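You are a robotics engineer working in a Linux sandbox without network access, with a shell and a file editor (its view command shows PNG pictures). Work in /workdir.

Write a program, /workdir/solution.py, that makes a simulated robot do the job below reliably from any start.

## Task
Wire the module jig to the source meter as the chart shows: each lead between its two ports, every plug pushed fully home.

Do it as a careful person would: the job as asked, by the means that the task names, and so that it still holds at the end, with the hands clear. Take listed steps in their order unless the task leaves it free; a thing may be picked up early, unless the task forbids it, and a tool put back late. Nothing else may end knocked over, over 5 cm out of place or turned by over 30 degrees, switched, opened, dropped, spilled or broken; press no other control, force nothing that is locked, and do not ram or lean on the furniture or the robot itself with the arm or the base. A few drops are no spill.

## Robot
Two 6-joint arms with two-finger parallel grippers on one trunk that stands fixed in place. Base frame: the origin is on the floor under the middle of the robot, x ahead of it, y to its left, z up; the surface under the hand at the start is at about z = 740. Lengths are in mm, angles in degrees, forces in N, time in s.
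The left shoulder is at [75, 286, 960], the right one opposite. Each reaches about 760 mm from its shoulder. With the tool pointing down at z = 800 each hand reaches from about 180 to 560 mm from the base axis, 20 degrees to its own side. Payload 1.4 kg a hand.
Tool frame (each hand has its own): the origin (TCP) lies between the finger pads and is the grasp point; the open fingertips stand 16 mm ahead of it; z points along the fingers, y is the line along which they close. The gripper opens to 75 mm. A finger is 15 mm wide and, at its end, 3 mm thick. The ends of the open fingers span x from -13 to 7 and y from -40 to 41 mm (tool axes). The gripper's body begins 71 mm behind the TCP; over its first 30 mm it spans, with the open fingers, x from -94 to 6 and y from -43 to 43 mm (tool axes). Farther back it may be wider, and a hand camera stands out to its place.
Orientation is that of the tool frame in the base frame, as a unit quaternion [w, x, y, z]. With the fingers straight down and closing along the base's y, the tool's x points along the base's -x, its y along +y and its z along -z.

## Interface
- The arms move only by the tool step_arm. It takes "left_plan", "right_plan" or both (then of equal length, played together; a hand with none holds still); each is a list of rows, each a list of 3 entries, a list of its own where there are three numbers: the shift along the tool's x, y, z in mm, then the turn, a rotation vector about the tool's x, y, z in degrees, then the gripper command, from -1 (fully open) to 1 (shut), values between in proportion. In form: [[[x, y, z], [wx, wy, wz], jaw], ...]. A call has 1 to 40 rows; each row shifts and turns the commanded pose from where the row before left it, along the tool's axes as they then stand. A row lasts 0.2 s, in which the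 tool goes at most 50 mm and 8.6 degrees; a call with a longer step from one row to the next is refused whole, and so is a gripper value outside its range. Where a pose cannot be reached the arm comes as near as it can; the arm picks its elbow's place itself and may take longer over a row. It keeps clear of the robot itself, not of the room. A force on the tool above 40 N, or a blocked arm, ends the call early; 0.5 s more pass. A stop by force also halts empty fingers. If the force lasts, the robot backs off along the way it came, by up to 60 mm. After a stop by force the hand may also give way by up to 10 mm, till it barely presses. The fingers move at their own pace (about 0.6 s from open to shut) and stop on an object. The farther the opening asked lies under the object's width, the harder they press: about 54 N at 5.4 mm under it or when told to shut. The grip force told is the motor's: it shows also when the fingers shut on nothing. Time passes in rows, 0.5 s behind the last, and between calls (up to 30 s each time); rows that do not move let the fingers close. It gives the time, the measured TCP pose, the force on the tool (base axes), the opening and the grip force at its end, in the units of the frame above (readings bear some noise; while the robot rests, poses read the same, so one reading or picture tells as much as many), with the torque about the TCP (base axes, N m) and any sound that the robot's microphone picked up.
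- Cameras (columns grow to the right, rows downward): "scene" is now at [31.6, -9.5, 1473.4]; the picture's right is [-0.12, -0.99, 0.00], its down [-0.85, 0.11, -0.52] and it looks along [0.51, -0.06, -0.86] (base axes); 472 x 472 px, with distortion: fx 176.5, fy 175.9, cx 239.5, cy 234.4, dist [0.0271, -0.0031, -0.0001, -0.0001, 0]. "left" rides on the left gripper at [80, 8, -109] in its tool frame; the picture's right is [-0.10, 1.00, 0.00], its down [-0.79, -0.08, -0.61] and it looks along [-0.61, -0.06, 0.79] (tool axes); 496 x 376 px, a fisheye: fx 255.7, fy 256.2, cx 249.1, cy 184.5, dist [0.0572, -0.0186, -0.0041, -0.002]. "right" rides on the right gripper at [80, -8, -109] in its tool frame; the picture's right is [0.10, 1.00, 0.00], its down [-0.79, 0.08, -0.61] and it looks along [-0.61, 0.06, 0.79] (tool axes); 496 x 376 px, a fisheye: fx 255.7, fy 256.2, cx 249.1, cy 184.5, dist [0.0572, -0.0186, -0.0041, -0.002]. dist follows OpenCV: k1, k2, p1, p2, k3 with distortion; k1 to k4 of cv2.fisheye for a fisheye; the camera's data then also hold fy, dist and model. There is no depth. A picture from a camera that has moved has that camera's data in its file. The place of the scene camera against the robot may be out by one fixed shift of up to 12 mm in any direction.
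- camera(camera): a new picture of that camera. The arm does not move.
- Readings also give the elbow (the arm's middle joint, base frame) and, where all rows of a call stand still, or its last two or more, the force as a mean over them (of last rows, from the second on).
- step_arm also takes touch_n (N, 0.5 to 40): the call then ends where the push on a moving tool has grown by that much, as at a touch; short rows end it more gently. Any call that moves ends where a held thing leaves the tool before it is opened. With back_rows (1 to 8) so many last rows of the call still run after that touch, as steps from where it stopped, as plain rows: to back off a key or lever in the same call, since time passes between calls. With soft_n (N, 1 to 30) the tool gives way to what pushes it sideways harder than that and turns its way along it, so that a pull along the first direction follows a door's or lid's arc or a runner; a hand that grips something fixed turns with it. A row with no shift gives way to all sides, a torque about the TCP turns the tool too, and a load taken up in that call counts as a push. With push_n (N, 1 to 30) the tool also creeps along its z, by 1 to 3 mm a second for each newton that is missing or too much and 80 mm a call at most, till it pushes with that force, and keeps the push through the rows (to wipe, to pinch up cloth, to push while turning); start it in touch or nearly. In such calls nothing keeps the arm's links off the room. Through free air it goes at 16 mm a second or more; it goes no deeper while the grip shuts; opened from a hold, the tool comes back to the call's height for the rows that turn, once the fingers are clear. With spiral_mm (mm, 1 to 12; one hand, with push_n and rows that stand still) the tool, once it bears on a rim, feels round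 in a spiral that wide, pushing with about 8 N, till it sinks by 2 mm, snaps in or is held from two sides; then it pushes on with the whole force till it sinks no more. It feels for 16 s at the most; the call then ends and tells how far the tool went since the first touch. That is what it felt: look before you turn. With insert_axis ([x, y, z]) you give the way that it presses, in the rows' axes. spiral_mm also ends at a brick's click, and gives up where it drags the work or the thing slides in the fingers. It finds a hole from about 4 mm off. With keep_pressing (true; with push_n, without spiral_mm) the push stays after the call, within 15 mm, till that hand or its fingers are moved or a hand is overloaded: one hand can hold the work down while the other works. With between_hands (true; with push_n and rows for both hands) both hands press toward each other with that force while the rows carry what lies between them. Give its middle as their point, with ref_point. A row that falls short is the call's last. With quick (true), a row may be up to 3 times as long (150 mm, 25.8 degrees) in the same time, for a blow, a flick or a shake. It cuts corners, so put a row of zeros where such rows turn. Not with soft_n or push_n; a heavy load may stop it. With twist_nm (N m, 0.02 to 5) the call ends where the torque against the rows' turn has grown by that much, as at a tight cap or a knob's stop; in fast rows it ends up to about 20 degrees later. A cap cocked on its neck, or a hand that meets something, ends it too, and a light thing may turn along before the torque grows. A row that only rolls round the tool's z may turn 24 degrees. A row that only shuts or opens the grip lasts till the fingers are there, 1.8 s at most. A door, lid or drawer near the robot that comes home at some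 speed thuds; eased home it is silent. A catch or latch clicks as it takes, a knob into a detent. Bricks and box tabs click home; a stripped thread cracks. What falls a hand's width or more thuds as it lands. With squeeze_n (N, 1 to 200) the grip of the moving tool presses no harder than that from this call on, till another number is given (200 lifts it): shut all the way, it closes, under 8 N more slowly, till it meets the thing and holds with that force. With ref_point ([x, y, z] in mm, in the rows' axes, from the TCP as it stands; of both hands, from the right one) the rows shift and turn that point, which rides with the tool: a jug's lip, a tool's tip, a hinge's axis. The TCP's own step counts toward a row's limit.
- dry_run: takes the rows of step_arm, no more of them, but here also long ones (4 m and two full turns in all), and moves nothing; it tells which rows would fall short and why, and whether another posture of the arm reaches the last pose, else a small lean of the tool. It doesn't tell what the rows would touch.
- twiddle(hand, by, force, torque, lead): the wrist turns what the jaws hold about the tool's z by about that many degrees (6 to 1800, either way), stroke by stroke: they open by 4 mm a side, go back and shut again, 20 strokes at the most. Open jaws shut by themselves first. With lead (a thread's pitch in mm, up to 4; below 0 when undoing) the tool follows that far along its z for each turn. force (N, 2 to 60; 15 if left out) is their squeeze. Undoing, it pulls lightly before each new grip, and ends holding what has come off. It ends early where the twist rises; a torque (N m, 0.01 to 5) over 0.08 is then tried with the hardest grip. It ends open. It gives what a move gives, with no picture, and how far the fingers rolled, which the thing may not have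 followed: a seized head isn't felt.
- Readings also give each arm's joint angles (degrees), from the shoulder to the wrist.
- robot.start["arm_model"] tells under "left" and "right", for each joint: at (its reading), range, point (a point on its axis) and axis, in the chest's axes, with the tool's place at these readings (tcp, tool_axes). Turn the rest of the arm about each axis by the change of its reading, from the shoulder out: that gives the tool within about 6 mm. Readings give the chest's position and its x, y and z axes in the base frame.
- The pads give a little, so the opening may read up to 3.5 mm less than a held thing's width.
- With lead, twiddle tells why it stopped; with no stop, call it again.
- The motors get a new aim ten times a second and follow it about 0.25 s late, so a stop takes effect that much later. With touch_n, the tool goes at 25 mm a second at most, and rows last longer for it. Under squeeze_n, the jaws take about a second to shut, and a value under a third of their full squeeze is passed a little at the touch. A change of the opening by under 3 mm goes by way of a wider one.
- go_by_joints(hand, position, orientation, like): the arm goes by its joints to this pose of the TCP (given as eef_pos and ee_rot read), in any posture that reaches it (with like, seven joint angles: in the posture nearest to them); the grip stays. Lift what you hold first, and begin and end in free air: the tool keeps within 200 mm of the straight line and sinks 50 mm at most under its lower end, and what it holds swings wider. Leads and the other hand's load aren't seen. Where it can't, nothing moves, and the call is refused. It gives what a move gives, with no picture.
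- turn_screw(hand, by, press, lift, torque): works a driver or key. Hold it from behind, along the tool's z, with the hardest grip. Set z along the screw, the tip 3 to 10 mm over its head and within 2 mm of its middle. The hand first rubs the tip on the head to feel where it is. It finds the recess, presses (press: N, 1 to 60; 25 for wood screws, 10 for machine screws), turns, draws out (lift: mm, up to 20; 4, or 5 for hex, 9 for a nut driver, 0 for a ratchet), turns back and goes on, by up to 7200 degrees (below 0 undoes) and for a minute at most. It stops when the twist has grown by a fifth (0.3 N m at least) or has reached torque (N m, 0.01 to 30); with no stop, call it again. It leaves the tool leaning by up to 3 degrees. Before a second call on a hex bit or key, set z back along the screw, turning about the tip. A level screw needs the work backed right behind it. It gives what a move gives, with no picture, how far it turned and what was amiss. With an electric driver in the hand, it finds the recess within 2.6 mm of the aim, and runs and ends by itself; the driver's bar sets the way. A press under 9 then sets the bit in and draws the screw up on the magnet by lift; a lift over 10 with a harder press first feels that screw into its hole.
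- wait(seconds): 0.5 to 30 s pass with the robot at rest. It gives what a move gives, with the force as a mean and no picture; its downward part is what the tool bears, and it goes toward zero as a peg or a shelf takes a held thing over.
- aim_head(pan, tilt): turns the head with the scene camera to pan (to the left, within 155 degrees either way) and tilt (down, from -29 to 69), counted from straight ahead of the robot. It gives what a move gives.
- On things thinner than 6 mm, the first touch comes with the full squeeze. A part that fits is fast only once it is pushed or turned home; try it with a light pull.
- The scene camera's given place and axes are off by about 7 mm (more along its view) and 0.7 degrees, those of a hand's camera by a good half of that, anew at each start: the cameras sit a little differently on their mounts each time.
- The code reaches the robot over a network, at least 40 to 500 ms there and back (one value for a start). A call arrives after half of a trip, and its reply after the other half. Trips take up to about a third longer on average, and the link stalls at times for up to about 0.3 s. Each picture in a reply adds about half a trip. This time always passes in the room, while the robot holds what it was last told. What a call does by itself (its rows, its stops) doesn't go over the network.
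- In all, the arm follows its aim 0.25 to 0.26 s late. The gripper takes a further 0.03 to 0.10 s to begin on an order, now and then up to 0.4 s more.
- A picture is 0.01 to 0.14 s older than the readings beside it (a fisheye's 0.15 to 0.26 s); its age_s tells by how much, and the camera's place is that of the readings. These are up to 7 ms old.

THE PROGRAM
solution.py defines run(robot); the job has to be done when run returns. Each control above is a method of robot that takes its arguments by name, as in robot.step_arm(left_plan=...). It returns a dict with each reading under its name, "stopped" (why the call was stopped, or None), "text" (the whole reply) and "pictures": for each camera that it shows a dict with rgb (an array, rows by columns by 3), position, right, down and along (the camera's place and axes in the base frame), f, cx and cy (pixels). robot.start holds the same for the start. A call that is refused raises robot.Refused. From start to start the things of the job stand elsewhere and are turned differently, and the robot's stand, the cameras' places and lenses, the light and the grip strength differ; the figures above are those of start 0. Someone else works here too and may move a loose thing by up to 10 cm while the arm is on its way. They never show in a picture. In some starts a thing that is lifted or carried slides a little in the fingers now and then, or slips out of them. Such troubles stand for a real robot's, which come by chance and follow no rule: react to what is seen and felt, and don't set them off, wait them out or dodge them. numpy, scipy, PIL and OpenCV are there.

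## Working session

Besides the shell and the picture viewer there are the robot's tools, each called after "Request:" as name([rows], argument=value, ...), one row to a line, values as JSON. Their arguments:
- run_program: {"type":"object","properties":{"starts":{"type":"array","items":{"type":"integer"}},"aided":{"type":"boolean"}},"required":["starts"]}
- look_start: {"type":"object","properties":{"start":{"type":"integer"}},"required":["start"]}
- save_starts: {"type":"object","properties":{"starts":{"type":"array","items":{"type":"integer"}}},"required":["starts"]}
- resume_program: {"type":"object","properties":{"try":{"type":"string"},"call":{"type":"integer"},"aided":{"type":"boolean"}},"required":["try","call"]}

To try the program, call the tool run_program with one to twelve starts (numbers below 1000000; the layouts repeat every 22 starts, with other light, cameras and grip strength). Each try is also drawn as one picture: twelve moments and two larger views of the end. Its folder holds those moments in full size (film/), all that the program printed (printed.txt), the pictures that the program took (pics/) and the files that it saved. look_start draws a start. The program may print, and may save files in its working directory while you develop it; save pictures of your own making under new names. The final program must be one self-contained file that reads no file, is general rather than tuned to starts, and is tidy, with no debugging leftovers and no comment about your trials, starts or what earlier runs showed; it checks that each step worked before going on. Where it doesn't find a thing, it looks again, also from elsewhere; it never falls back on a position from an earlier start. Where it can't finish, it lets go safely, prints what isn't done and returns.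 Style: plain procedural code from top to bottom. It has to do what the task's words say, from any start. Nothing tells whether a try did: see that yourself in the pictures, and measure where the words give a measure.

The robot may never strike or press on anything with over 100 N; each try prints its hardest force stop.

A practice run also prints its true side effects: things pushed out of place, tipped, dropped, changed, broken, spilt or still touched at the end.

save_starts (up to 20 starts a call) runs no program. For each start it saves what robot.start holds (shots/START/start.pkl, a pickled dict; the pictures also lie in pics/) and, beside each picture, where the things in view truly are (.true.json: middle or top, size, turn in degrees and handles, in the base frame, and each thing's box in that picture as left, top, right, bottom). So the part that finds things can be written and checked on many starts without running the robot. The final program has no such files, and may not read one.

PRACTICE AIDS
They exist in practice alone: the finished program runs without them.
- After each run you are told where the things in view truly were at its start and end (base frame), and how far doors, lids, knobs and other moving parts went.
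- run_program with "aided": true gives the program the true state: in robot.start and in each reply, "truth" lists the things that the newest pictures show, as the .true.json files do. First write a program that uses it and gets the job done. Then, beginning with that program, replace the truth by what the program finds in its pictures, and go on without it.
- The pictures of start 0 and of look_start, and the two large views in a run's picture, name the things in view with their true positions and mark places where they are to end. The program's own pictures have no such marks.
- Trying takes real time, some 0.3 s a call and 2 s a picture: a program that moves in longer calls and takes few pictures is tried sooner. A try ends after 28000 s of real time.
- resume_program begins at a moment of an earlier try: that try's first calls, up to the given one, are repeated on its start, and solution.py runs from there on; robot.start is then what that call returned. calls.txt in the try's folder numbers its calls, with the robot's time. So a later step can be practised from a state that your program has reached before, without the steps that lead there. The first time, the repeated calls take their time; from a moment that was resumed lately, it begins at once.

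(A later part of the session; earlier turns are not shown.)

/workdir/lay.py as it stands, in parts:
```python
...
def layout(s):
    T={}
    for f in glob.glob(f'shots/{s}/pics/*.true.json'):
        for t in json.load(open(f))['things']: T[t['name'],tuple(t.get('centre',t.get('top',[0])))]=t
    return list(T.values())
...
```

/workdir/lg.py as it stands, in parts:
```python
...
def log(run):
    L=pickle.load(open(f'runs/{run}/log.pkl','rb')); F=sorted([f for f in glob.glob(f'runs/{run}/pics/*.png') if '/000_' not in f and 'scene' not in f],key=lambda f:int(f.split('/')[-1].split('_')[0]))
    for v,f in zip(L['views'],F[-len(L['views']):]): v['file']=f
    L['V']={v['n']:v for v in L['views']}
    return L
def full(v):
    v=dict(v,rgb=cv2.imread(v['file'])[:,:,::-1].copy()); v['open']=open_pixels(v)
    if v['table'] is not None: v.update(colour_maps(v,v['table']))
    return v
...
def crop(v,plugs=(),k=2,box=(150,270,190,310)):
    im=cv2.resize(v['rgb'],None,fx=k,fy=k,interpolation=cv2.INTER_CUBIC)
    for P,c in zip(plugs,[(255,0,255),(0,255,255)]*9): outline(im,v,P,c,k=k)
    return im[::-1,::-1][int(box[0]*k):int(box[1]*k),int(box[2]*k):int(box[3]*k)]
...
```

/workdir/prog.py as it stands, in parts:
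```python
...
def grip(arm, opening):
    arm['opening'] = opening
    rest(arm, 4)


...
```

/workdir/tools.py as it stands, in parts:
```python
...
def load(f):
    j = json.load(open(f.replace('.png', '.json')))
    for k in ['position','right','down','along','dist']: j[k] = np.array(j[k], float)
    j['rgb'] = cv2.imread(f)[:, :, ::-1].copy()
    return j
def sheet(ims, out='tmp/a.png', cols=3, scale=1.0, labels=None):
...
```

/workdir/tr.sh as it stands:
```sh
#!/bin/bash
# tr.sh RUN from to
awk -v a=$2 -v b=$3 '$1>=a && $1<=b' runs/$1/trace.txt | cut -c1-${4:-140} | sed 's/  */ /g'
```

Request:
run_program(starts=[4,5,7,8,9,11,13,15,16,17], aided=true)

```text
start 4: the program ran to its end; ended at 1004 s after 473 calls; force stops 0; side effects: none; picture: runs/018_start4/film.png
truly, at the start (base frame, mm): red lead middle [503.0, -31.0, 743.0]; red plug middle [497.0, 229.0, 747.0], turned -91.0 degrees; red plug middle [510.0, -291.0, 747.0], turned 92.0 degrees; yellow lead middle [331.0, -23.0, 743.0]; yellow plug middle [336.0, 237.0, 747.0], turned -92.0 degrees; yellow plug middle [325.0, -283.0, 747.0], turned 87.0 degrees; blue lead middle [452.0, -37.0, 743.0]; blue plug middle [459.0, 223.0, 747.0], turned -91.0 degrees; blue plug middle [445.0, -297.0, 747.0], turned 90.0 degrees; black lead middle [484.0, 71.0, 743.0]; black plug middle [468.0, 331.0, 747.0], turned -84.0 degrees; black plug middle [490.0, -189.0, 747.0], turned 84.0 degrees; green lead middle [374.0, 67.0, 743.0]; green plug middle [352.0, 326.0, 747.0], turned -86.0 degrees; green plug middle [394.0, -192.0, 747.0], turned 95.0 degrees
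truly, at the end (base frame, mm): red lead middle [497.0, -125.0, 760.0]; red plug middle [498.0, 92.0, 747.0], turned -145.0 degrees; red plug middle [525.0, -148.0, 796.0], turned -130.0 degrees; yellow lead middle [409.0, 39.0, 767.0]; yellow plug middle [525.0, 193.0, 796.0], turned -25.0 degrees; yellow plug middle [525.0, -107.0, 796.0], turned 84.0 degrees; blue lead middle [471.0, -60.0, 766.0]; blue plug middle [524.0, 153.0, 796.0], turned -151.0 degrees; blue plug middle [525.0, -227.0, 796.0], turned -109.0 degrees; black lead middle [411.0, -26.0, 753.0]; black plug middle [525.0, 113.0, 796.0], turned -76.0 degrees; black plug middle [490.0, -247.0, 747.0], turned -172.0 degrees; green lead middle [406.0, -46.0, 764.0]; green plug middle [525.0, 73.0, 796.0], turned -129.0 degrees; green plug middle [525.0, -187.0, 796.0], turned 26.0 degrees
Not done: the red lead is not home in the meter.
Not done: the black lead is not home in the jig.
Lblu+1@70 Rblu+1@99 Lbla+1@130 Rbla~0@151 Rred+1@180 Rbla-0@200 Rbla-0@212 Lgre+1@241 Rgre+1@272 Rbla~0@280 Rbla-0@294 Ryel+1@326 Lyel+1@358 Rbla~0@371 Rbla-0@384 Rbla~0@397 Rbla-0@405 Rbla-0@418 Rbla-0@432 Rbla~0@443 Rbla-0@457 Rbla~0@471 t=1004 cpu=102 OUT: red(498,92,747) blu(524,153,796) bla(490,-247,747)

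start 5: the program ran to its end; ended at 829 s after 441 calls; force stops 0; side effects: none; picture: runs/018_start5/film.png
truly, at the start (base frame, mm): red lead middle [417.0, -99.0, 743.0]; red plug middle [422.0, 161.0, 747.0], turned -95.0 degrees; red plug middle [412.0, -359.0, 747.0], turned 88.0 degrees; yellow lead middle [345.0, 40.0, 743.0]; yellow plug middle [346.0, 300.0, 747.0], turned -91.0 degrees; yellow plug middle [342.0, -220.0, 747.0], turned 89.0 degrees; blue lead middle [465.0, 85.0, 743.0]; blue plug middle [432.0, 343.0, 747.0], turned -81.0 degrees; blue plug middle [498.0, -173.0, 747.0], turned 99.0 degrees; black lead middle [354.0, -57.0, 743.0]; black plug middle [356.0, 203.0, 747.0], turned -91.0 degrees; black plug middle [348.0, -316.0, 747.0], turned 85.0 degrees; green lead middle [396.0, 8.0, 743.0]; green plug middle [388.0, 268.0, 747.0], turned -90.0 degrees; green plug middle [403.0, -252.0, 747.0], turned 92.0 degrees
truly, at the end (base frame, mm): red lead middle [441.0, 39.0, 767.0]; red plug middle [525.0, 232.0, 796.0], turned -99.0 degrees; red plug middle [525.0, -147.0, 796.0], turned -153.0 degrees; yellow lead middle [410.0, 42.0, 765.0]; yellow plug middle [525.0, 193.0, 796.0], turned -91.0 degrees; yellow plug middle [525.0, -107.0, 796.0], turned -112.0 degrees; blue lead middle [443.0, -37.0, 765.0]; blue plug middle [525.0, 153.0, 796.0], turned -112.0 degrees; blue plug middle [525.0, -227.0, 796.0], turned -101.0 degrees; black lead middle [434.0, -77.0, 779.0]; black plug middle [525.0, 113.0, 796.0], turned -97.0 degrees; black plug middle [525.0, -267.0, 796.0], turned -93.0 degrees; green lead middle [405.0, -54.0, 762.0]; green plug middle [525.0, 73.0, 796.0], turned -109.0 degrees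; green plug middle [525.0, -187.0, 796.0], turned -93.0 degrees
Lblu+1@70 Rblu+1@99 Rred+1@128 Lred+1@161 Lgre+1@190 Rgre+1@221 Lyel+1@248 Ryel+1@276 Lbla+2@316 Rbla+2@360 t=828 cpu=53 OUT:

start 7: the program ran to its end; ended at 875 s after 438 calls; force stops 0; side effects: none; picture: runs/018_start7/film.png
truly, at the start (base frame, mm): red lead middle [445.0, -36.0, 743.0]; red plug middle [453.0, 224.0, 747.0], turned -95.0 degrees; red plug middle [437.0, -296.0, 747.0], turned 87.0 degrees; yellow lead middle [276.0, 71.0, 743.0]; yellow plug middle [271.0, 331.0, 747.0], turned -90.0 degrees; yellow plug middle [280.0, -189.0, 747.0], turned 89.0 degrees; blue lead middle [426.0, 80.0, 743.0]; blue plug middle [420.0, 340.0, 747.0], turned -86.0 degrees; blue plug middle [432.0, -180.0, 747.0], turned 90.0 degrees; black lead middle [327.0, -56.0, 743.0]; black plug middle [321.0, 204.0, 747.0], turned -83.0 degrees; black plug middle [341.0, -315.0, 747.0], turned 88.0 degrees; green lead middle [367.0, 94.0, 743.0]; green plug middle [384.0, 353.0, 747.0], turned -97.0 degrees; green plug middle [363.0, -166.0, 747.0], turned 92.0 degrees
truly, at the end (base frame, mm): red lead middle [394.0, 91.0, 765.0]; red plug middle [475.0, 283.0, 796.0], turned -137.0 degrees; red plug middle [475.0, -97.0, 796.0], turned 118.0 degrees; yellow lead middle [360.0, 92.0, 766.0]; yellow plug middle [475.0, 243.0, 796.0], turned -132.0 degrees; yellow plug middle [475.0, -57.0, 796.0], turned -121.0 degrees; blue lead middle [394.0, 16.0, 765.0]; blue plug middle [475.0, 203.0, 796.0], turned -125.0 degrees; blue plug middle [475.0, -177.0, 796.0], turned -117.0 degrees; black lead middle [385.0, -28.0, 776.0]; black plug middle [475.0, 163.0,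 796.0], turned -126.0 degrees; black plug middle [475.0, -217.0, 796.0], turned -122.0 degrees; green lead middle [356.0, 0.0, 761.0]; green plug middle [475.0, 123.0, 796.0], turned -113.0 degrees; green plug middle [475.0, -137.0, 796.0], turned -179.0 degrees
Rred+1@74 Lred+1@103 Lblu+1@130 Rblu+1@159 Lgre+1@186 Rgre+1@217 Rbla?1@249 Rbla+0@261 Lbla+1@290 Ryel+2@326 Lyel+1@357 t=874 cpu=52 OUT:

start 8: the program ran to its end; ended at 1024 s after 525 calls; force stops 0; side effects: none; picture: runs/018_start8/film.png
truly, at the start (base frame, mm): red lead middle [451.0, -20.0, 743.0]; red plug middle [451.0, 239.0, 747.0], turned -94.0 degrees; red plug middle [451.0, -280.0, 747.0], turned 90.0 degrees; yellow lead middle [291.0, 11.0, 743.0]; yellow plug middle [296.0, 271.0, 747.0], turned -92.0 degrees; yellow plug middle [284.0, -249.0, 747.0], turned 86.0 degrees; blue lead middle [415.0, -50.0, 743.0]; blue plug middle [421.0, 210.0, 747.0], turned -89.0 degrees; blue plug middle [411.0, -310.0, 747.0], turned 90.0 degrees; black lead middle [345.0, -128.0, 743.0]; black plug middle [325.0, 123.0, 747.0], turned -109.0 degrees; black plug middle [365.0, -376.0, 747.0], turned 36.0 degrees; green lead middle [356.0, -45.0, 743.0]; green plug middle [356.0, 212.0, 747.0], turned -74.0 degrees; green plug middle [348.0, -301.0, 747.0], turned 94.0 degrees
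truly, at the end (base frame, mm): red lead middle [409.0, -21.0, 763.0]; red plug middle [475.0, 183.0, 796.0], turned 89.0 degrees; red plug middle [475.0, -197.0, 796.0], turned -95.0 degrees; yellow lead middle [360.0, -6.0, 766.0]; yellow plug middle [475.0, 143.0, 796.0], turned 135.0 degrees; yellow plug middle [475.0, -157.0, 796.0], turned 35.0 degrees; blue lead middle [392.0, -86.0, 763.0]; blue plug middle [475.0, 103.0, 796.0], turned 67.0 degrees; blue plug middle [475.0, -277.0, 796.0], turned 167.0 degrees; black lead middle [370.0, -137.0, 762.0]; black plug middle [446.0, 73.0, 752.0], turned 25.0 degrees; black plug middle [475.0, -317.0, 796.0], turned -115.0 degrees; green lead middle [366.0, -80.0, 758.0]; green plug middle [475.0, 23.0, 796.0], turned 121.0 degrees; green plug middle [474.0, -237.0, 796.0], turned -98.0 degrees
Not done: the black lead is not home in the meter.
Lgre+1@70 Rgre+3@113 Rred+1@145 Lblu+1@174 Lred+1@203 Rblu+1@232 Rbla+1@261 Lbla?1@293 Lbla?0@310 Lbla?0@325 Lbla-0@340 Lyel+1@369 Ryel+1@400 Lbla~0@421 Lbla~0@433 Lbla~0@445 Lbla-0@462 Lbla~0@474 Lbla~0@486 Lbla~0@498 Lbla~0@510 Lbla~0@522 t=1024 cpu=105 OUT: bla(446,73,752) gre(474,-237,796)

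start 9: the program ran to its end; ended at 972 s after 484 calls; force stops 0; side effects: none; picture: runs/018_start9/film.png
truly, at the start (base frame, mm): red lead middle [468.0, -33.0, 743.0]; red plug middle [477.0, 226.0, 747.0], turned -96.0 degrees; red plug middle [458.0, -293.0, 747.0], turned 88.0 degrees; yellow lead middle [331.0, 33.0, 743.0]; yellow plug middle [332.0, 293.0, 747.0], turned -91.0 degrees; yellow plug middle [329.0, -227.0, 747.0], turned 87.0 degrees; blue lead middle [438.0, 88.0, 743.0]; blue plug middle [437.0, 348.0, 747.0], turned -89.0 degrees; blue plug middle [439.0, -172.0, 747.0], turned 92.0 degrees; black lead middle [392.0, -57.0, 743.0]; black plug middle [376.0, 197.0, 747.0], turned -106.0 degrees; black plug middle [405.0, -310.0, 747.0], turned 54.0 degrees; green lead middle [410.0, 18.0, 743.0]; green plug middle [404.0, 275.0, 747.0], turned -91.0 degrees; green plug middle [387.0, -237.0, 747.0], turned 134.0 degrees
truly, at the end (base frame, mm): red lead middle [442.0, 92.0, 765.0]; red plug middle [525.0, 283.0, 796.0], turned -100.0 degrees; red plug middle [525.0, -97.0, 796.0], turned 48.0 degrees; yellow lead middle [410.0, 91.0, 766.0]; yellow plug middle [525.0, 243.0, 796.0], turned -111.0 degrees; yellow plug middle [525.0, -57.0, 796.0], turned 43.0 degrees; blue lead middle [441.0, 15.0, 766.0]; blue plug middle [525.0, 203.0, 796.0], turned -112.0 degrees; blue plug middle [525.0, -177.0, 796.0], turned -76.0 degrees; black lead middle [440.0, -28.0, 766.0]; black plug middle [525.0, 163.0, 796.0], turned -108.0 degrees; black plug middle [525.0, -217.0, 796.0], turned -71.0 degrees; green lead middle [403.0, -9.0, 764.0]; green plug middle [525.0, 123.0, 796.0], turned -80.0 degrees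; green plug middle [525.0, -137.0, 796.0], turned -19.0 degrees
Rred+2@83 Lred+1@112 Lblu+1@139 Rblu?1@169 Rblu+0@182 Lgre+1@213 Rgre+2@251 Rbla+2@289 Lbla+1@322 Ryel+2@368 Lyel+1@403 t=971 cpu=51 OUT:

start 11: the program ran to its end; ended at 928 s after 507 calls; force stops 0; side effects: none; picture: runs/018_start11/film.png
truly, at the start (base frame, mm): red lead middle [442.0, -78.0, 743.0]; red plug middle [437.0, 182.0, 747.0], turned -93.0 degrees; red plug middle [448.0, -338.0, 747.0], turned 91.0 degrees; yellow lead middle [421.0, 57.0, 743.0]; yellow plug middle [406.0, 317.0, 747.0], turned -88.0 degrees; yellow plug middle [435.0, -203.0, 747.0], turned 91.0 degrees; blue lead middle [387.0, -80.0, 743.0]; blue plug middle [385.0, 180.0, 747.0], turned -88.0 degrees; blue plug middle [390.0, -340.0, 747.0], turned 92.0 degrees; black lead middle [300.0, -135.0, 743.0]; black plug middle [303.0, 125.0, 747.0], turned -92.0 degrees; black plug middle [298.0, -395.0, 747.0], turned 89.0 degrees; green lead middle [338.0, -56.0, 743.0]; green plug middle [337.0, 204.0, 747.0], turned -91.0 degrees; green plug middle [338.0, -316.0, 747.0], turned 90.0 degrees
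truly, at the end (base frame, mm): red lead middle [402.0, -113.0, 754.0]; red plug middle [447.0, 111.0, 747.0], turned -3.0 degrees; red plug middle [475.0, -197.0, 796.0], turned 90.0 degrees; yellow lead middle [362.0, -2.0, 763.0]; yellow plug middle [475.0, 143.0, 796.0], turned -97.0 degrees; yellow plug middle [475.0, -157.0, 796.0], turned 100.0 degrees; blue lead middle [435.0, -69.0, 782.0]; blue plug middle [475.0, 103.0, 796.0], turned 87.0 degrees; blue plug middle [474.0, -277.0, 796.0], turned 98.0 degrees; black lead middle [420.0, -128.0, 797.0]; black plug middle [475.0, 63.0, 796.0], turned -126.0 degrees; black plug middle [475.0, -317.0, 796.0], turned -97.0 degrees; green lead middle [371.0, -123.0, 762.0]; green plug middle [475.0, 23.0, 796.0], turned -107.0 degrees; green plug middle [475.0, -237.0, 796.0], turned -120.0 degrees
Not done: the red lead is not home in the meter.
Lblu+2@81 Rblu+1@108 Rgre+1@135 Lgre+2@179 Ryel+1@206 Rred-5@279 Lyel+1@310 Lred~0@328 Rred-0@345 Lbla+1@378 Rbla-0@386 Rbla+1@414 Lred~0@437 Rred?1@469 Rred+0@482 t=927 cpu=69 OUT: red(447,111,747) blu(474,-277,796)

start 13: the program ran to its end; ended at 1392 s after 675 calls; force stops 0; side effects: none; picture: runs/018_start13/film.png
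truly, at the start (base frame, mm): red lead middle [458.0, -74.0, 743.0]; red plug middle [442.0, 185.0, 747.0], turned -97.0 degrees; red plug middle [492.0, -332.0, 747.0], turned 96.0 degrees; yellow lead middle [296.0, 117.0, 743.0]; yellow plug middle [311.0, 376.0, 747.0], turned -102.0 degrees; yellow plug middle [282.0, -143.0, 747.0], turned 82.0 degrees; blue lead middle [415.0, 44.0, 743.0]; blue plug middle [401.0, 303.0, 747.0], turned 86.0 degrees; blue plug middle [431.0, -216.0, 747.0], turned 88.0 degrees; black lead middle [306.0, -4.0, 743.0]; black plug middle [313.0, 256.0, 747.0], turned -93.0 degrees; black plug middle [299.0, -264.0, 747.0], turned 89.0 degrees; green lead middle [398.0, 157.0, 743.0]; green plug middle [447.0, 412.0, 747.0], turned -71.0 degrees; green plug middle [346.0, -97.0, 747.0], turned 76.0 degrees
truly, at the end (base frame, mm): red lead middle [386.0, 113.0, 756.0]; red plug middle [363.0, 336.0, 750.0], turned -109.0 degrees; red plug middle [474.0, -97.0, 796.0], turned -109.0 degrees; yellow lead middle [359.0, 92.0, 764.0]; yellow plug middle [475.0, 243.0, 796.0], turned -155.0 degrees; yellow plug middle [475.0, -57.0, 796.0], turned 35.0 degrees; blue lead middle [388.0, 14.0, 768.0]; blue plug middle [475.0, 203.0, 796.0], turned 94.0 degrees; blue plug middle [475.0, -177.0, 796.0], turned 161.0 degrees; black lead middle [387.0, -26.0, 772.0]; black plug middle [475.0, 163.0, 796.0], turned -90.0 degrees; black plug middle [475.0, -217.0, 796.0], turned 108.0 degrees; green lead middle [386.0, 34.0, 770.0]; green plug middle [475.0, 123.0, 796.0], turned -115.0 degrees; green plug middle [475.0, -137.0, 796.0], turned -90.0 degrees
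Not done: the red lead is not home in the meter.
Lgre+1@74 Rgre+1@103 Rred+1@132 Lred-0@154 Lred~0@180 Lred-1@207 Lred~0@229 Rblu+1@256 Lblu-0@279 Lblu+1@309 Lred-0@336 Lbla+1@366 Rbla+1@396 Ryel+1@429 Lred~0@448 Lred-5@525 Lyel+1@552 Lred~0@573 Lred-0@601 Lred-0@627 Lred-0@649 Lred~0@672 t=1392 cpu=98 OUT: red(363,336,750) red(474,-97,796)

start 15: the program ran to its end; ended at 117 s after 55 calls; force stops 0; side effects: none; picture: runs/018_start15/film.png
truly, at the start (base frame, mm): red lead middle [424.0, -42.0, 743.0]; red plug middle [424.0, 218.0, 747.0], turned -97.0 degrees; red plug middle [424.0, -302.0, 747.0], turned 91.0 degrees; yellow lead middle [463.0, -130.0, 743.0]; yellow plug middle [497.0, 128.0, 747.0], turned 75.0 degrees; yellow plug middle [437.0, -388.0, 747.0], turned 79.0 degrees; blue lead middle [514.0, 110.0, 743.0]; blue plug middle [524.0, 370.0, 747.0], turned -91.0 degrees; blue plug middle [506.0, -150.0, 747.0], turned 90.0 degrees; black lead middle [361.0, -69.0, 743.0]; black plug middle [364.0, 191.0, 747.0], turned -92.0 degrees; black plug middle [358.0, -329.0, 747.0], turned 88.0 degrees; green lead middle [474.0, -42.0, 743.0]; green plug middle [480.0, 217.0, 747.0], turned -115.0 degrees; green plug middle [472.0, -302.0, 747.0], turned 91.0 degrees
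truly, at the end (base frame, mm): red lead middle [424.0, -42.0, 743.0]; red plug middle [424.0, 218.0, 747.0], turned -97.0 degrees; red plug middle [424.0, -302.0, 747.0], turned 91.0 degrees; yellow lead middle [463.0, -130.0, 743.0]; yellow plug middle [497.0, 128.0, 747.0], turned 75.0 degrees; yellow plug middle [437.0, -388.0, 747.0], turned 79.0 degrees; blue lead middle [514.0, 110.0, 743.0]; blue plug middle [524.0, 370.0, 747.0], turned -91.0 degrees; blue plug middle [506.0, -150.0, 747.0], turned 90.0 degrees; black lead middle [361.0, -69.0, 743.0]; black plug middle [364.0, 191.0, 747.0], turned -92.0 degrees; black plug middle [358.0, -329.0, 747.0], turned 88.0 degrees; green lead middle [474.0, -42.0, 743.0]; green plug middle [480.0, 217.0, 747.0], turned -115.0 degrees; green plug middle [472.0, -302.0, 747.0], turned 91.0 degrees; wiring chart middle [779.0, -112.0, 873.0], turned -98.0 degrees
Not done: the boxes or the chart could not be made out, so no lead was plugged in.
 t=115 cpu=4 OUT: red(424,218,747) red(424,-302,747) yel(497,128,747) yel(437,-388,747) blu(524,370,747) blu(506,-150,747) bla(364,191,747) bla(358,-329,747) gre(480,217,747) gre(472,-302,747)

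start 16: the program ran to its end; ended at 780 s after 428 calls; force stops 0; side effects: none; picture: runs/018_start16/film.png
truly, at the start (base frame, mm): red lead middle [497.0, -65.0, 743.0]; red plug middle [511.0, 194.0, 747.0], turned -95.0 degrees; red plug middle [482.0, -325.0, 747.0], turned 85.0 degrees; yellow lead middle [443.0, 54.0, 743.0]; yellow plug middle [398.0, 303.0, 747.0], turned -86.0 degrees; yellow plug middle [507.0, -187.0, 747.0], turned -54.0 degrees; blue lead middle [458.0, -68.0, 744.0]; blue plug middle [468.0, 191.0, 747.0], turned -100.0 degrees; blue plug middle [448.0, -328.0, 747.0], turned 104.0 degrees; black lead middle [321.0, -109.0, 743.0]; black plug middle [320.0, 151.0, 747.0], turned -91.0 degrees; black plug middle [322.0, -369.0, 747.0], turned 89.0 degrees; green lead middle [402.0, -72.0, 743.0]; green plug middle [435.0, 184.0, 747.0], turned 79.0 degrees; green plug middle [387.0, -332.0, 747.0], turned 90.0 degrees
truly, at the end (base frame, mm): red lead middle [498.0, -121.0, 751.0]; red plug middle [507.0, 111.0, 747.0], turned -158.0 degrees; red plug middle [525.0, -197.0, 796.0], turned 73.0 degrees; yellow lead middle [416.0, 4.0, 762.0]; yellow plug middle [525.0, 143.0, 796.0], turned -92.0 degrees; yellow plug middle [525.0, -157.0, 796.0], turned 91.0 degrees; blue lead middle [437.0, -86.0, 769.0]; blue plug middle [525.0, 103.0, 796.0], turned -146.0 degrees; blue plug middle [525.0, -277.0, 796.0], turned -102.0 degrees; black lead middle [435.0, -128.0, 773.0]; black plug middle [525.0, 63.0, 796.0], turned 58.0 degrees; black plug middle [525.0, -317.0, 796.0], turned -107.0 degrees; green lead middle [405.0, -107.0, 760.0]; green plug middle [525.0, 23.0, 796.0], turned -141.0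 degrees; green plug middle [525.0, -237.0, 796.0], turned 152.0 degrees
Not done: the red lead is not home in the meter.
Lblu+1@72 Rblu+1@99 Lgre+1@128 Rgre+1@155 Ryel+1@187 Rred+1@215 Lyel+2@255 Rbla+1@284 Lbla-5@355 Lbla+4@403 t=779 cpu=57 OUT: red(507,111,747)

start 17: the program ran to its end; ended at 1069 s after 565 calls; force stops 0; side effects: none; picture: runs/018_start17/film.png
truly, at the start (base frame, mm): red lead middle [409.0, -84.0, 743.0]; red plug middle [447.0, 174.0, 747.0], turned -96.0 degrees; red plug middle [369.0, -341.0, 747.0], turned 82.0 degrees; yellow lead middle [281.0, -41.0, 743.0]; yellow plug middle [279.0, 219.0, 747.0], turned -91.0 degrees; yellow plug middle [282.0, -301.0, 747.0], turned 88.0 degrees; blue lead middle [384.0, 39.0, 743.0]; blue plug middle [385.0, 285.0, 747.0], turned -169.0 degrees; blue plug middle [402.0, -216.0, 747.0], turned -111.0 degrees; black lead middle [318.0, -42.0, 743.0]; black plug middle [318.0, 218.0, 747.0], turned -93.0 degrees; black plug middle [318.0, -302.0, 747.0], turned 89.0 degrees; green lead middle [383.0, 70.0, 743.0]; green plug middle [423.0, 327.0, 747.0], turned 179.0 degrees; green plug middle [348.0, -187.0, 747.0], turned 132.0 degrees
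truly, at the end (base frame, mm): red lead middle [400.0, 33.0, 764.0]; red plug middle [475.0, 233.0, 796.0], turned 90.0 degrees; red plug middle [475.0, -147.0, 796.0], turned 103.0 degrees; yellow lead middle [362.0, 43.0, 764.0]; yellow plug middle [475.0, 193.0, 796.0], turned 87.0 degrees; yellow plug middle [475.0, -107.0, 796.0], turned 85.0 degrees; blue lead middle [391.0, -31.0, 765.0]; blue plug middle [475.0, 153.0, 796.0], turned 88.0 degrees; blue plug middle [475.0, -227.0, 796.0], turned -94.0 degrees; black lead middle [388.0, -75.0, 773.0]; black plug middle [475.0, 113.0, 796.0], turned 72.0 degrees; black plug middle [475.0, -267.0, 796.0], turned -117.0 degrees; green lead middle [378.0, -17.0, 763.0]; green plug middle [475.0, 73.0, 796.0], turned 101.0 degrees; green plug middle [475.0, -187.0, 796.0], turned -90.0 degrees
Lgre+1@74 Rgre+1@105 Rred+1@132 Lred+1@159 Lblu+4@211 Rblu+1@240 Lbla+1@271 Rbla-5@329 Rbla-5@393 Rbla+1@420 Ryel+1@451 Lyel+1@484 t=1068 cpu=59 OUT:
```

```bash
cd /workdir
for s in 4 16; do grep survey runs/018_start$s/trace.txt | head -7 | sed 's/[lr]-yel[^ ]* *//g; s/survey//'; done;  grep survey runs/018_start11/trace.txt | sed 's/survey//' | sed -n '1,16p' | cut -c1-150; ./tr.sh 018_start15 0 60
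```

```text
49  l-red[488,226,92] r-red[513,-297,269] l-blu[451,220,86] r-blu[449,-302,271] l-bla[458,328,94] r-bla[494,-195,267] l-gre[343,324,95] r-gre[399,-197,275]
76  l-red[489,227,90] r-red[513,-296,269] r-blu[449,-283,277] l-bla[459,329,94] r-bla[494,-195,268] l-gre[343,324,95] r-gre[398,-197,275]
105  l-red[488,226,92] r-red[513,-297,269] l-bla[458,328,95] r-bla[494,-196,266] l-gre[343,324,94] r-gre[398,-198,274]
136  l-red[488,226,90] r-red[514,-298,270] r-bla[497,-188,258] l-gre[343,324,94] r-gre[399,-198,275]
157  l-red[488,225,90] r-red[513,-295,269] r-bla[472,-249,298] l-gre[343,324,95] r-gre[398,-195,276]
186  r-bla[473,-250,297] l-gre[343,325,455] r-gre[399,-197,275]
206  l-red[519,-152,78] r-bla[280,-23,311] l-gre[343,324,95] r-gre[398,-196,275]
49  l-red[502,182,85] r-red[486,-329,268] l-blu[459,179,444] r-blu[452,-332,269] l-bla[311,141,89] r-bla[326,-372,270] l-gre[426,172,70] r-gre[392,-335,266]
78  l-red[502,183,84] r-red[486,-329,268] r-blu[452,-316,269] l-bla[311,142,90] r-bla[326,-372,270] l-gre[425,173,71] r-gre[392,-335,266]
105  l-red[502,183,85] r-red[487,-329,268] l-bla[311,142,89] r-bla[326,-372,270] l-gre[425,174,71] r-gre[392,-335,266]
134  l-red[502,183,85] r-red[487,-329,268] l-bla[311,142,89] r-bla[326,-372,271] r-gre[395,-326,275]
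161  l-red[501,183,86] r-red[487,-330,269] l-bla[311,142,90] r-bla[326,-372,270]
192  l-red[502,181,85] r-red[486,-330,268] l-bla[311,142,89] r-bla[326,-372,269]
221  l-red[498,99,97] l-bla[311,142,89] r-bla[326,-373,270]
51  l-red[422,169,91] r-red[443,-336,271] l-yel[393,304,92] r-yel[431,-200,275] l-blu[371,168,89] r-blu[385,-338,272] l-bla[289,114,88] r-bla[222,-68,
87  l-red[423,170,91] r-red[443,-336,274] l-yel[395,305,91] r-yel[432,-200,273] r-blu[386,-322,275] l-bla[290,115,88] r-bla[293,-393,269] l-gre[324,19
114  l-red[423,170,90] r-red[444,-337,273] l-yel[394,305,92] r-yel[432,-200,274] l-bla[290,115,88] r-bla[220,-69,314] l-gre[324,194,89] r-gre[333,-314
141  l-red[423,170,90] r-red[443,-336,272] l-yel[395,305,92] r-yel[431,-201,274] l-bla[290,115,88] r-bla[224,-68,254] l-gre[324,177,89]
185  l-red[423,170,90] r-red[442,-337,271] l-yel[395,305,92] r-yel[431,-201,274] l-bla[290,115,89] r-bla[220,-69,316]
212  l-red[423,170,89] r-red[443,-337,271] l-yel[395,270,83] l-bla[289,115,88] r-bla[219,-70,319]
285  l-red[430,51,466] r-red[371,-247,464] l-yel[395,271,83] l-bla[289,115,88] r-bla[220,-68,309]
316  l-red[430,51,466] r-red[371,-248,103] l-bla[290,114,88] r-bla[220,-67,304]
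334  l-red[408,102,100] r-red[373,-245,104] l-bla[290,115,88] r-bla[220,-68,313]
351  l-red[407,103,91] r-red[366,-217,147] l-bla[290,115,88] r-bla[477,-267,312]
384  l-red[407,103,90] r-red[367,-217,147] r-bla[219,-69,324]
391  l-red[407,103,91] r-red[366,-216,508] r-bla[292,-362,271]
420  l-red[407,102,92] r-red[367,-217,147]
443  r-red[368,-217,146]
475  l-red[431,99,87]
488  l-red[431,99,89]
6 cam True [77.8 7.4 -110.7]
18 cal 6 [-0.0 -0.1 -0.0 -0.0 -0.7 3.1] [540.2 146.7 795.7] -0.79 [2.3 1.2 1.0 1.8 0.4 1.0]
20 cal 7 [-0.0 0.1 -0.2 0.0 -0.8 3.2] [540.3 146.0 795.7] -0.67 [2.1 1.4 1.2 1.8 0.6 1.0 1.0]
26 cam True [86.9 -10.6 -114.4]
38 cal 6 [0.0 0.1 0.1 1.6 1.6 -0.1] [534.6 -193.4 795.9] -1.05 [2.2 0.4 1.0 0.6 0.9 0.8]
40 cal 7 [0.0 0.0 0.2 1.6 1.6 -0.2] [534.3 -193.3 795.8] -0.90 [2.4 0.5 0.8 0.5 1.0 0.6 0.8]
42 read_meter -> {0 1 2 3 4}
44 digits ([1.0 0.0 3.0 4.0 3.0] [87.2 87.0 86.0 88.3 48.8])
46 digits ([0.0 0.0 3.0 0.0 3.0] [83.7 86.4 82.9 47.1 48.5])
48 digits ([1.0 0.0 3.0 4.0 3.0] [84.3 85.7 83.2 84.0 48.6])
50 digits ([0.0 0.0 0.0 0.0 3.0] [84.5 77.1 74.3 42.7 38.2])
52 digits ([1.0 0.0 3.0 0.0 3.0] [87.0 88.4 86.0 49.0 43.4])
54 digits ([3.0 3.0 3.0 3.0 3.0] [33.7 30.6 38.2 20.0 28.8])
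54 read_chart -> None
```

```bash
cd /workdir && cat > mv.py <<'E'
from lg import *
# mv.py run:n,n run:n ...  full views from several runs
ims=[];labs=[]
for a in sys.argv[1:]:
    run,ns=a.split(':'); L=log(run.replace('_','_start'))
    for n in ns.split(','):
        n=min(L['V'],key=lambda m:abs(m-int(n))); v=full(L['V'][n]); P=[e[2] for e in L['ev'] if e[0]==n][-1:]
        ims.append(crop(v,P,1,(130,366,50,446))); labs.append('%s:%d'%(run[4:],n))
sheet(ims,cols=4,labels=labs)
E
cat > ev.sh <<'E'
#!/bin/bash
# condensed events
./tr.sh ${1/_/_start} $2 $3 200 | grep -v "pick_up [LR]\| probe \| fit \|lay_down ->\|hover_over [LR]\| pin \|plug_in {\|grip 24\|pick_up -> \[" | sed 's/; the commanded pose is now the measured one//; s/hover_over //; s/stopped in row//' | cut -c1-${4:-110}
E
chmod +x ev.sh; ./ev.sh 018_13 136 232 | grep -v survey; python mv.py 018_13:107,136,140,158,162,184,211,233,313,317,452,556
```

```text
142 -> ([455.5 176.1 747.0 300.6] {0 32 0 7 rear -9.00 26.00 0.00} #140)
147 grip 15.20 15.40 0.40
148 grip 7 13.80 37.30
150 hold [4.6 -0.1 2.8 41.6] 0.30 [440.0 182.0 767.0 120.0 108.0]
150 lay_down L [4.6 -0.1 2.8 41.6] [375.4 330.9 746.5 80.0] t=302
164 -> ([405.9 316.2 747.1 213.9] {30 12 -10 7 rear 2 33.50 78.33} #162)
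171 grip 15.20 15.40 0.50
174 grip 7 13.80 49.20
176 hold [11.2 -0.2 4.3 18.8] 0.73 [386.0 308.0 777.0 -117.3 81.0]
176 lay_down L [11.2 -0.2 4.3 18.8] [385.4 330.8 746.5 80.0] t=367
188 -> ([400.4 270.7 747.2 133.9] {-30 12 0 7 rear 2 33.50 56.00} #188)
193 !!  4 (left hand): the held thing left the tool []
193 grip 15.20 24.60 0.10
196 grip 7 14.10 39.40
198 hold [2.2 -0.1 1.9 12.3] 0.65 [384.0 273.0 774.0 -125.5 90.0]
200 hold [2.0 -0.1 1.8 12.3] 0.87 [434.0 278.0 796.0 0.0 90.0]
205 !!  3 (left hand): the held thing left the tool ['heard: thud']
205 plug_in -> snagged
206 grip 18.00 17.90 0.00
214 -> ([412.6 257.1 747.3 450.5] {0 32 0 7 front 9 21.00 100.00} #214)
219 grip 15.20 16.30 8.90
220 grip 21.00 21.40 0.80
222 grip 15.20 16.30 6.80
223 grip 21.00 21.40 0.30
225 grip 15.20 15.40 1.00
226 grip 7 7.40 0.10
227 pick_up -> None
228 grip 18.40 18.20 0.00
```

View /workdir/tmp/a.png

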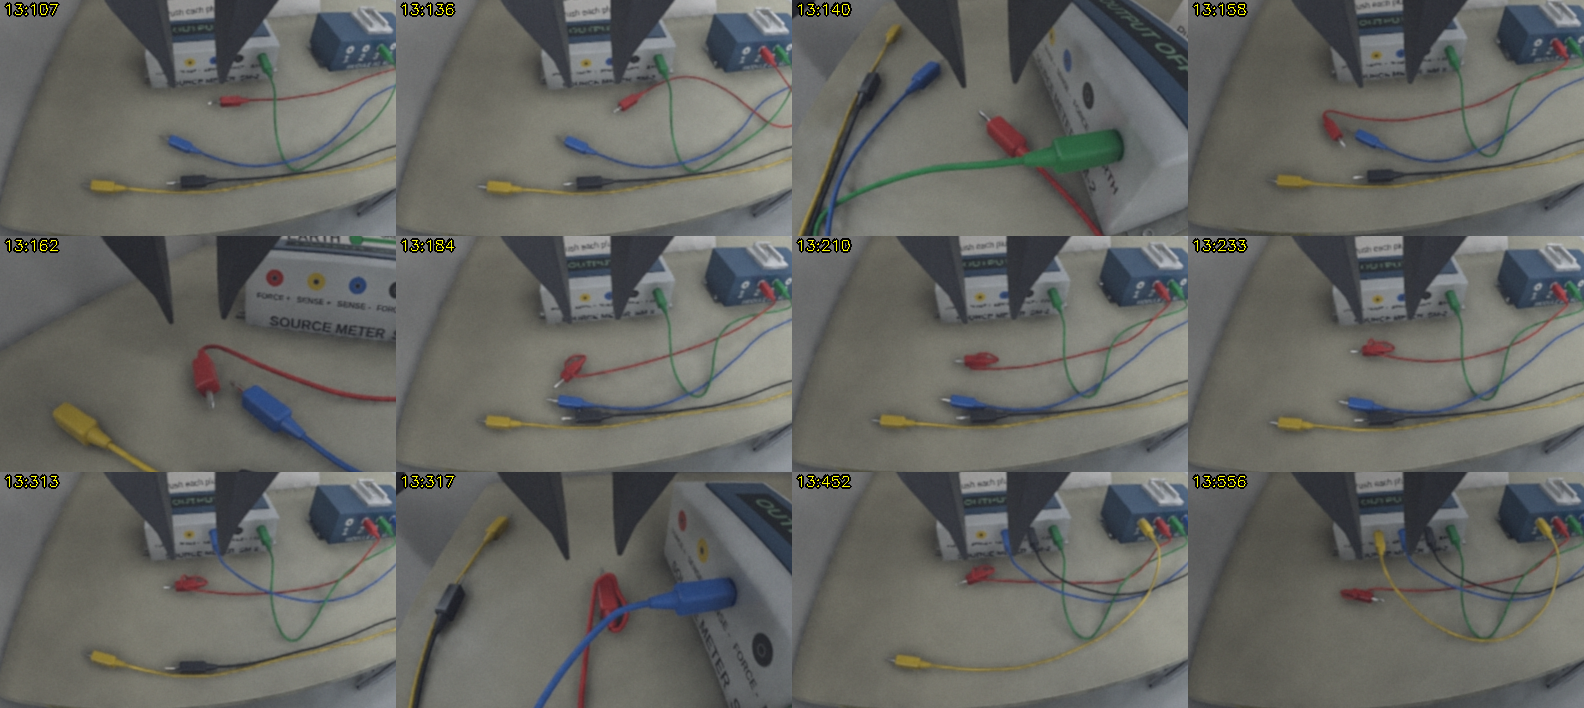

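```bash
cd /workdir && ./ev.sh 018_4 186 295 | grep -v survey; echo; ./tr.sh 018_start8 279 340 | grep -v "probe\|fit\|grip 24\|survey\|push_home {\| hold \[.*\] 0\." | cut -c1-110; python mv.py 018_4:188,193,278,286 018_8:279,281,285,297,344,412 018_11:210,283
```

```text
188 -> ([472.9 -251.9 746.9 296.2] {0 32 20 7 rear -9.00 26.00 27.33} #188)
193 grip 15.20 16.00 5.20
194 grip 26.00 26.20 0.00
196 grip 15.20 15.00 0.40
197 grip 7 6.40 0.80
198 pick_up -> None
199 grip 18 18.20 0.20
208 -> ([260.2 2.0 747.2 269.2] {30 12 -20 7 rear 2 33.50 107.33} #208)
210 pick_up -> None
211 grip 44.30 44.20 0.10
220 -> ([340.3 326.8 747.2 454.3] {0 32 0 7 rear -9.00 26.00 0.00} #220)
227 grip 15.20 15.70 0.30
228 grip 7 13.40 37.70
230 hold [10.3 -0.4 3.2 31.2] 0.89 [350.0 326.0 773.0 93.7 90.0]
232 hold [10.2 -0.4 3.3 30.7] 0.69 [477.0 75.0 791.0 -29.4 91.0]
237 push 3 [5.3 0.3 0.8] [-6.8 1.4 0.4]
238 push 8 [13.1 1.2 2.2] [-10.8 3.1 -1.6]
239 !! None ['heard: snap']
239 push 18 [16.9 -0.6 1.0] [-3.0 0.1 1.1]
239 plug_in -> home
249 -> ([395.0 -184.1 747.0 270.8] {10 26 0 7 rear -9.00 28.50 17.80} #249)
254 grip 15.20 15.40 0.40
255 grip 7 13.40 53.60
257 hold [11.5 0.0 3.8 25.5] 0.72 [398.0 -178.0 770.0 -80.8 91.0]
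259 hold [11.5 0.1 3.8 25.2] 0.68 [484.0 -186.0 795.0 -1.8 90.0]
268 push 3 [6.4 0.7 -0.5] [-9.0 -1.8 1.6]
269 push 8 [13.4 0.9 0.5] [-11.1 -3.1 -0.6]
270 !! None ['heard: snap']
270 push 18 [17.0 1.8 -0.5] [-3.0 -0.4 1.5]
270 plug_in -> home
280 -> None
290 -> ([257.3 -3.5 747.2 94.2] {0 32 0 7 rear -9.00 26.00 0.00} #288)
292 pick_up -> None
293 grip 36.60 36.50 0.00

279 pick_up -> [7.9 0.0 2.1 31.7]
279 plug_in {L black [0.0 0.0 0.0] [7.9 0.0 2.1 31.7]} t=521
281 pin [-29.8 4.1 -6.5] hold [6.6 0.0 1.4 36.8] drift [-2.5 0.5] [416.0 66.0 796.0 0.0 89.0]
283 pin [-8.0 -1.2 -0.7] hold [6.6 0.0 1.4 36.9] drift [-1.5 1.0] [437.0 61.0 798.0 0.0 94.0]
285 pin [0.2 0.5 1.9] hold [6.5 0.0 1.4 36.9] drift [-2.0 1.0] [445.0 63.0 800.0 0.0 94.0]
287 pin [1.2 0.3 0.7] hold [6.5 0.1 1.4 36.9] drift [-1.5 0.5] [446.0 63.0 798.0 0.0 94.0]
288 push 3 [12.6 -3.7 8.1] [-4.3 1.7 0.5]
289 push 8 [14.0 -3.1 8.2] [-12.2 3.4 1.8]
290 push 18 [12.3 -3.7 2.6] [-1.2 -0.8 1.4]
291 push 24 [12.2 -3.6 2.0] [-2.6 0.7 0.8]
291 plug_in -> part way
303 grip 7 7.20 0.00
303 push_home -> unknown
304 grip 18.20 18.00 0.00
310 inspect L green [0.9 16.9 0.9 17.3] blue [0.9 16.4 0.9 17.1] red [0.9 17.2 0.9 17.2] black [0.3 20.5 0.2 2
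318 grip 7 6.40 0.10
318 push_home -> unknown
319 grip 18 18.40 0.10
325 inspect L green [0.9 17.3 0.9 17.5] blue [0.9 16.7 0.9 17.4] red [0.9 17.2 0.9 17.2] black [0.3 20.1 0.2 2
333 grip 7 6.40 0.10
333 push_home -> unknown
334 grip 18 18.40 0.10
340 inspect L green [0.9 17.3 0.9 17.5] blue [0.9 16.8 0.9 17.2] red [0.9 17.2 1.0 19.0] black [0.3 20.3 0.3 2
```

View /workdir/tmp/a.png

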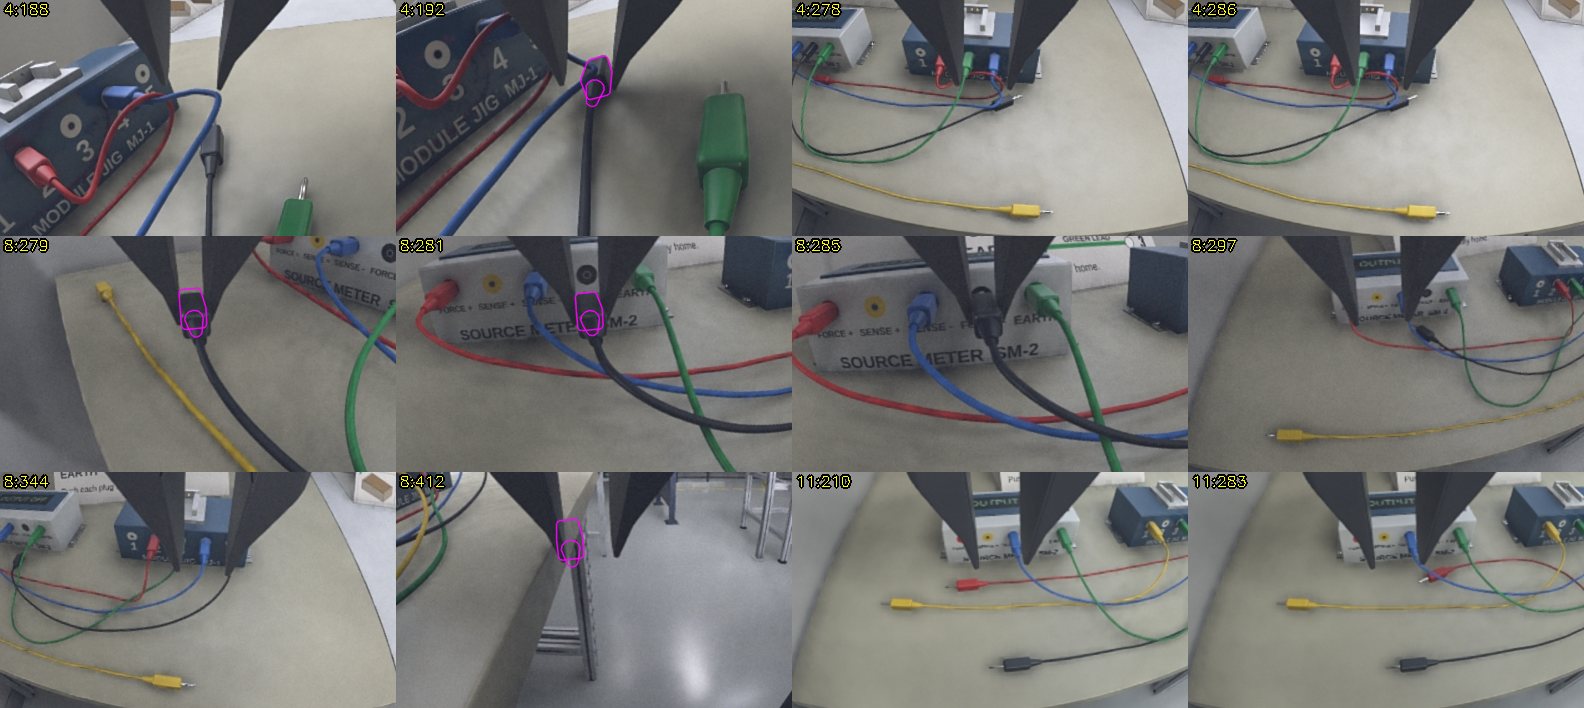

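```bash
cd /workdir
cat > t23.py <<'E'
from lay import *
import pickle,os
for s in range(20):
    L=layout(s); F=sorted(glob.glob(f'runs/01[3-9]_start{s}/log.pkl'))
    if not F: print(s); continue
    A=pickle.load(open(F[-1],'rb'))['arms']; b=(A['left']['box'][0]+A['right']['box'][0])/2
    fx=min((491,541),key=lambda x:abs(x-b[0])); my=min((-67,-17,33),key=lambda y:abs(y-b[1]))
    o=[]
    for c in ('red','yellow','blue','black','green'):
        p=sorted([t['centre'] for t in L if t['name']==c+' plug'],key=lambda p:-p[1])
        o.append((2*fx-p[0][0]-p[-1][0],'%s %3d,%3d|%3d,%3d'%(c[:3],fx-p[0][0],p[0][1]-my-170,fx-p[-1][0],my-170-p[-1][1])))
    print('%2d'%s,fx,my,'  '.join(x for _,x in sorted(o)))
E
python t23.py
```

```text
 0 541 -67 gre  23,212| 45,-32  blu  37,118|100, 58  red  43, -1| 94,179  yel 182,170|209, -2  bla 217, 72|188, 91
 1 491 33 blu  61,149| 85, 30  bla 112, 49| 99,128  red 129, 27|132,153  gre 144,155|152, 25  yel 204,106|220, 74
 2 541 -17 red  56,149| 59, 31  blu  65, 68| 70,112  gre 148,194|149,-14  bla 163, -1|160,181  yel 222,129|216, 51
 3 491 -17 bla  53, 97| 93, 82  blu  90,214|101,-41  gre  42,233|153,-68  red 132, 13|111,166  yel 209, 90|210, 90
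 4 541 -17 red  44, 76| 31,104  bla  73,178| 51,  2  blu  82, 70| 96,110  gre 189,173|147,  5  yel 205, 84|216, 96
 5 541 -17 blu 109,190| 43,-14  red 119,  8|129,172  gre 153,115|138, 65  bla 185, 50|193,129  yel 195,147|199, 33
 6 491 -67 red  42,  8| 76,171  blu 138,182| 51,-20  gre  64, 97|139, 75  bla 162,  0|161,180  yel 208, 79|220,101
 7 491 33 red  38, 21| 54,159  blu  71,137| 59, 43  gre 107,150|128, 29  bla 170,  1|150,178  yel 220,128|211, 52
 8 491 -67 red  40,136| 40, 43  blu  70,107| 80, 73  gre 135,109|143, 64  bla 166, 20|126,139  yel 195,168|207, 12
 9 541 33 red  64, 23| 83,156  blu 104,145|102, 35  gre 137, 72|154,100  bla 165, -6|136,173  yel 209, 90|212, 90
10 491 -67 blu  31,176|113,-10  gre 118, 87| 54, 88  red 126,-14| 55,188  bla 165, 14|111,163  yel 200,161|205, 19
11 491 -67 red  54, 79| 43,101  yel  85,214| 56,-34  blu 106, 77|101,103  gre 154,101|153, 79  bla 188, 22|193,158
12 541 33 red  65,-30| 18,208  blu  86,107| 97, 63  gre 134,143| 54, 31  bla 186, 91|192, 88  yel 215,224|202,-44
13 491 33 red  49,-18| -1,195  blu  90,100| 60, 79  gre  44,209|145,-40  bla 178, 53|192,127  yel 180,173|209,  6
14 541 -67 gre  43, 70| 30,110  blu  16,184| 78, -7  red 113,  6| 94,173  bla 173, 65|173,115  yel 207, 60|202,120
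15 541 -17 blu  17,217| 35,-37  gre  61, 64| 69,115  yel  44,-25|104,201  red 117, 65|117,115  bla 177, 38|183,142
16 541 -67 red  30, 91| 59, 88  blu  73, 88| 93, 91  yel 143,200| 34,-50  gre 106, 81|154, 95  bla 221, 48|219,132
17 491 -17 red  44, 21|122,154  blu 106,132| 89, 29  gre  68,174|143,  0  bla 173, 65|173,115  yel 212, 66|209,114
18
19 541 -17 gre  40, 87| 47, 93  red 116,-16| 16,185  bla  66,-37| 83,216  yel 135,208| 21,-42  blu 104, 88| 93, 91
```

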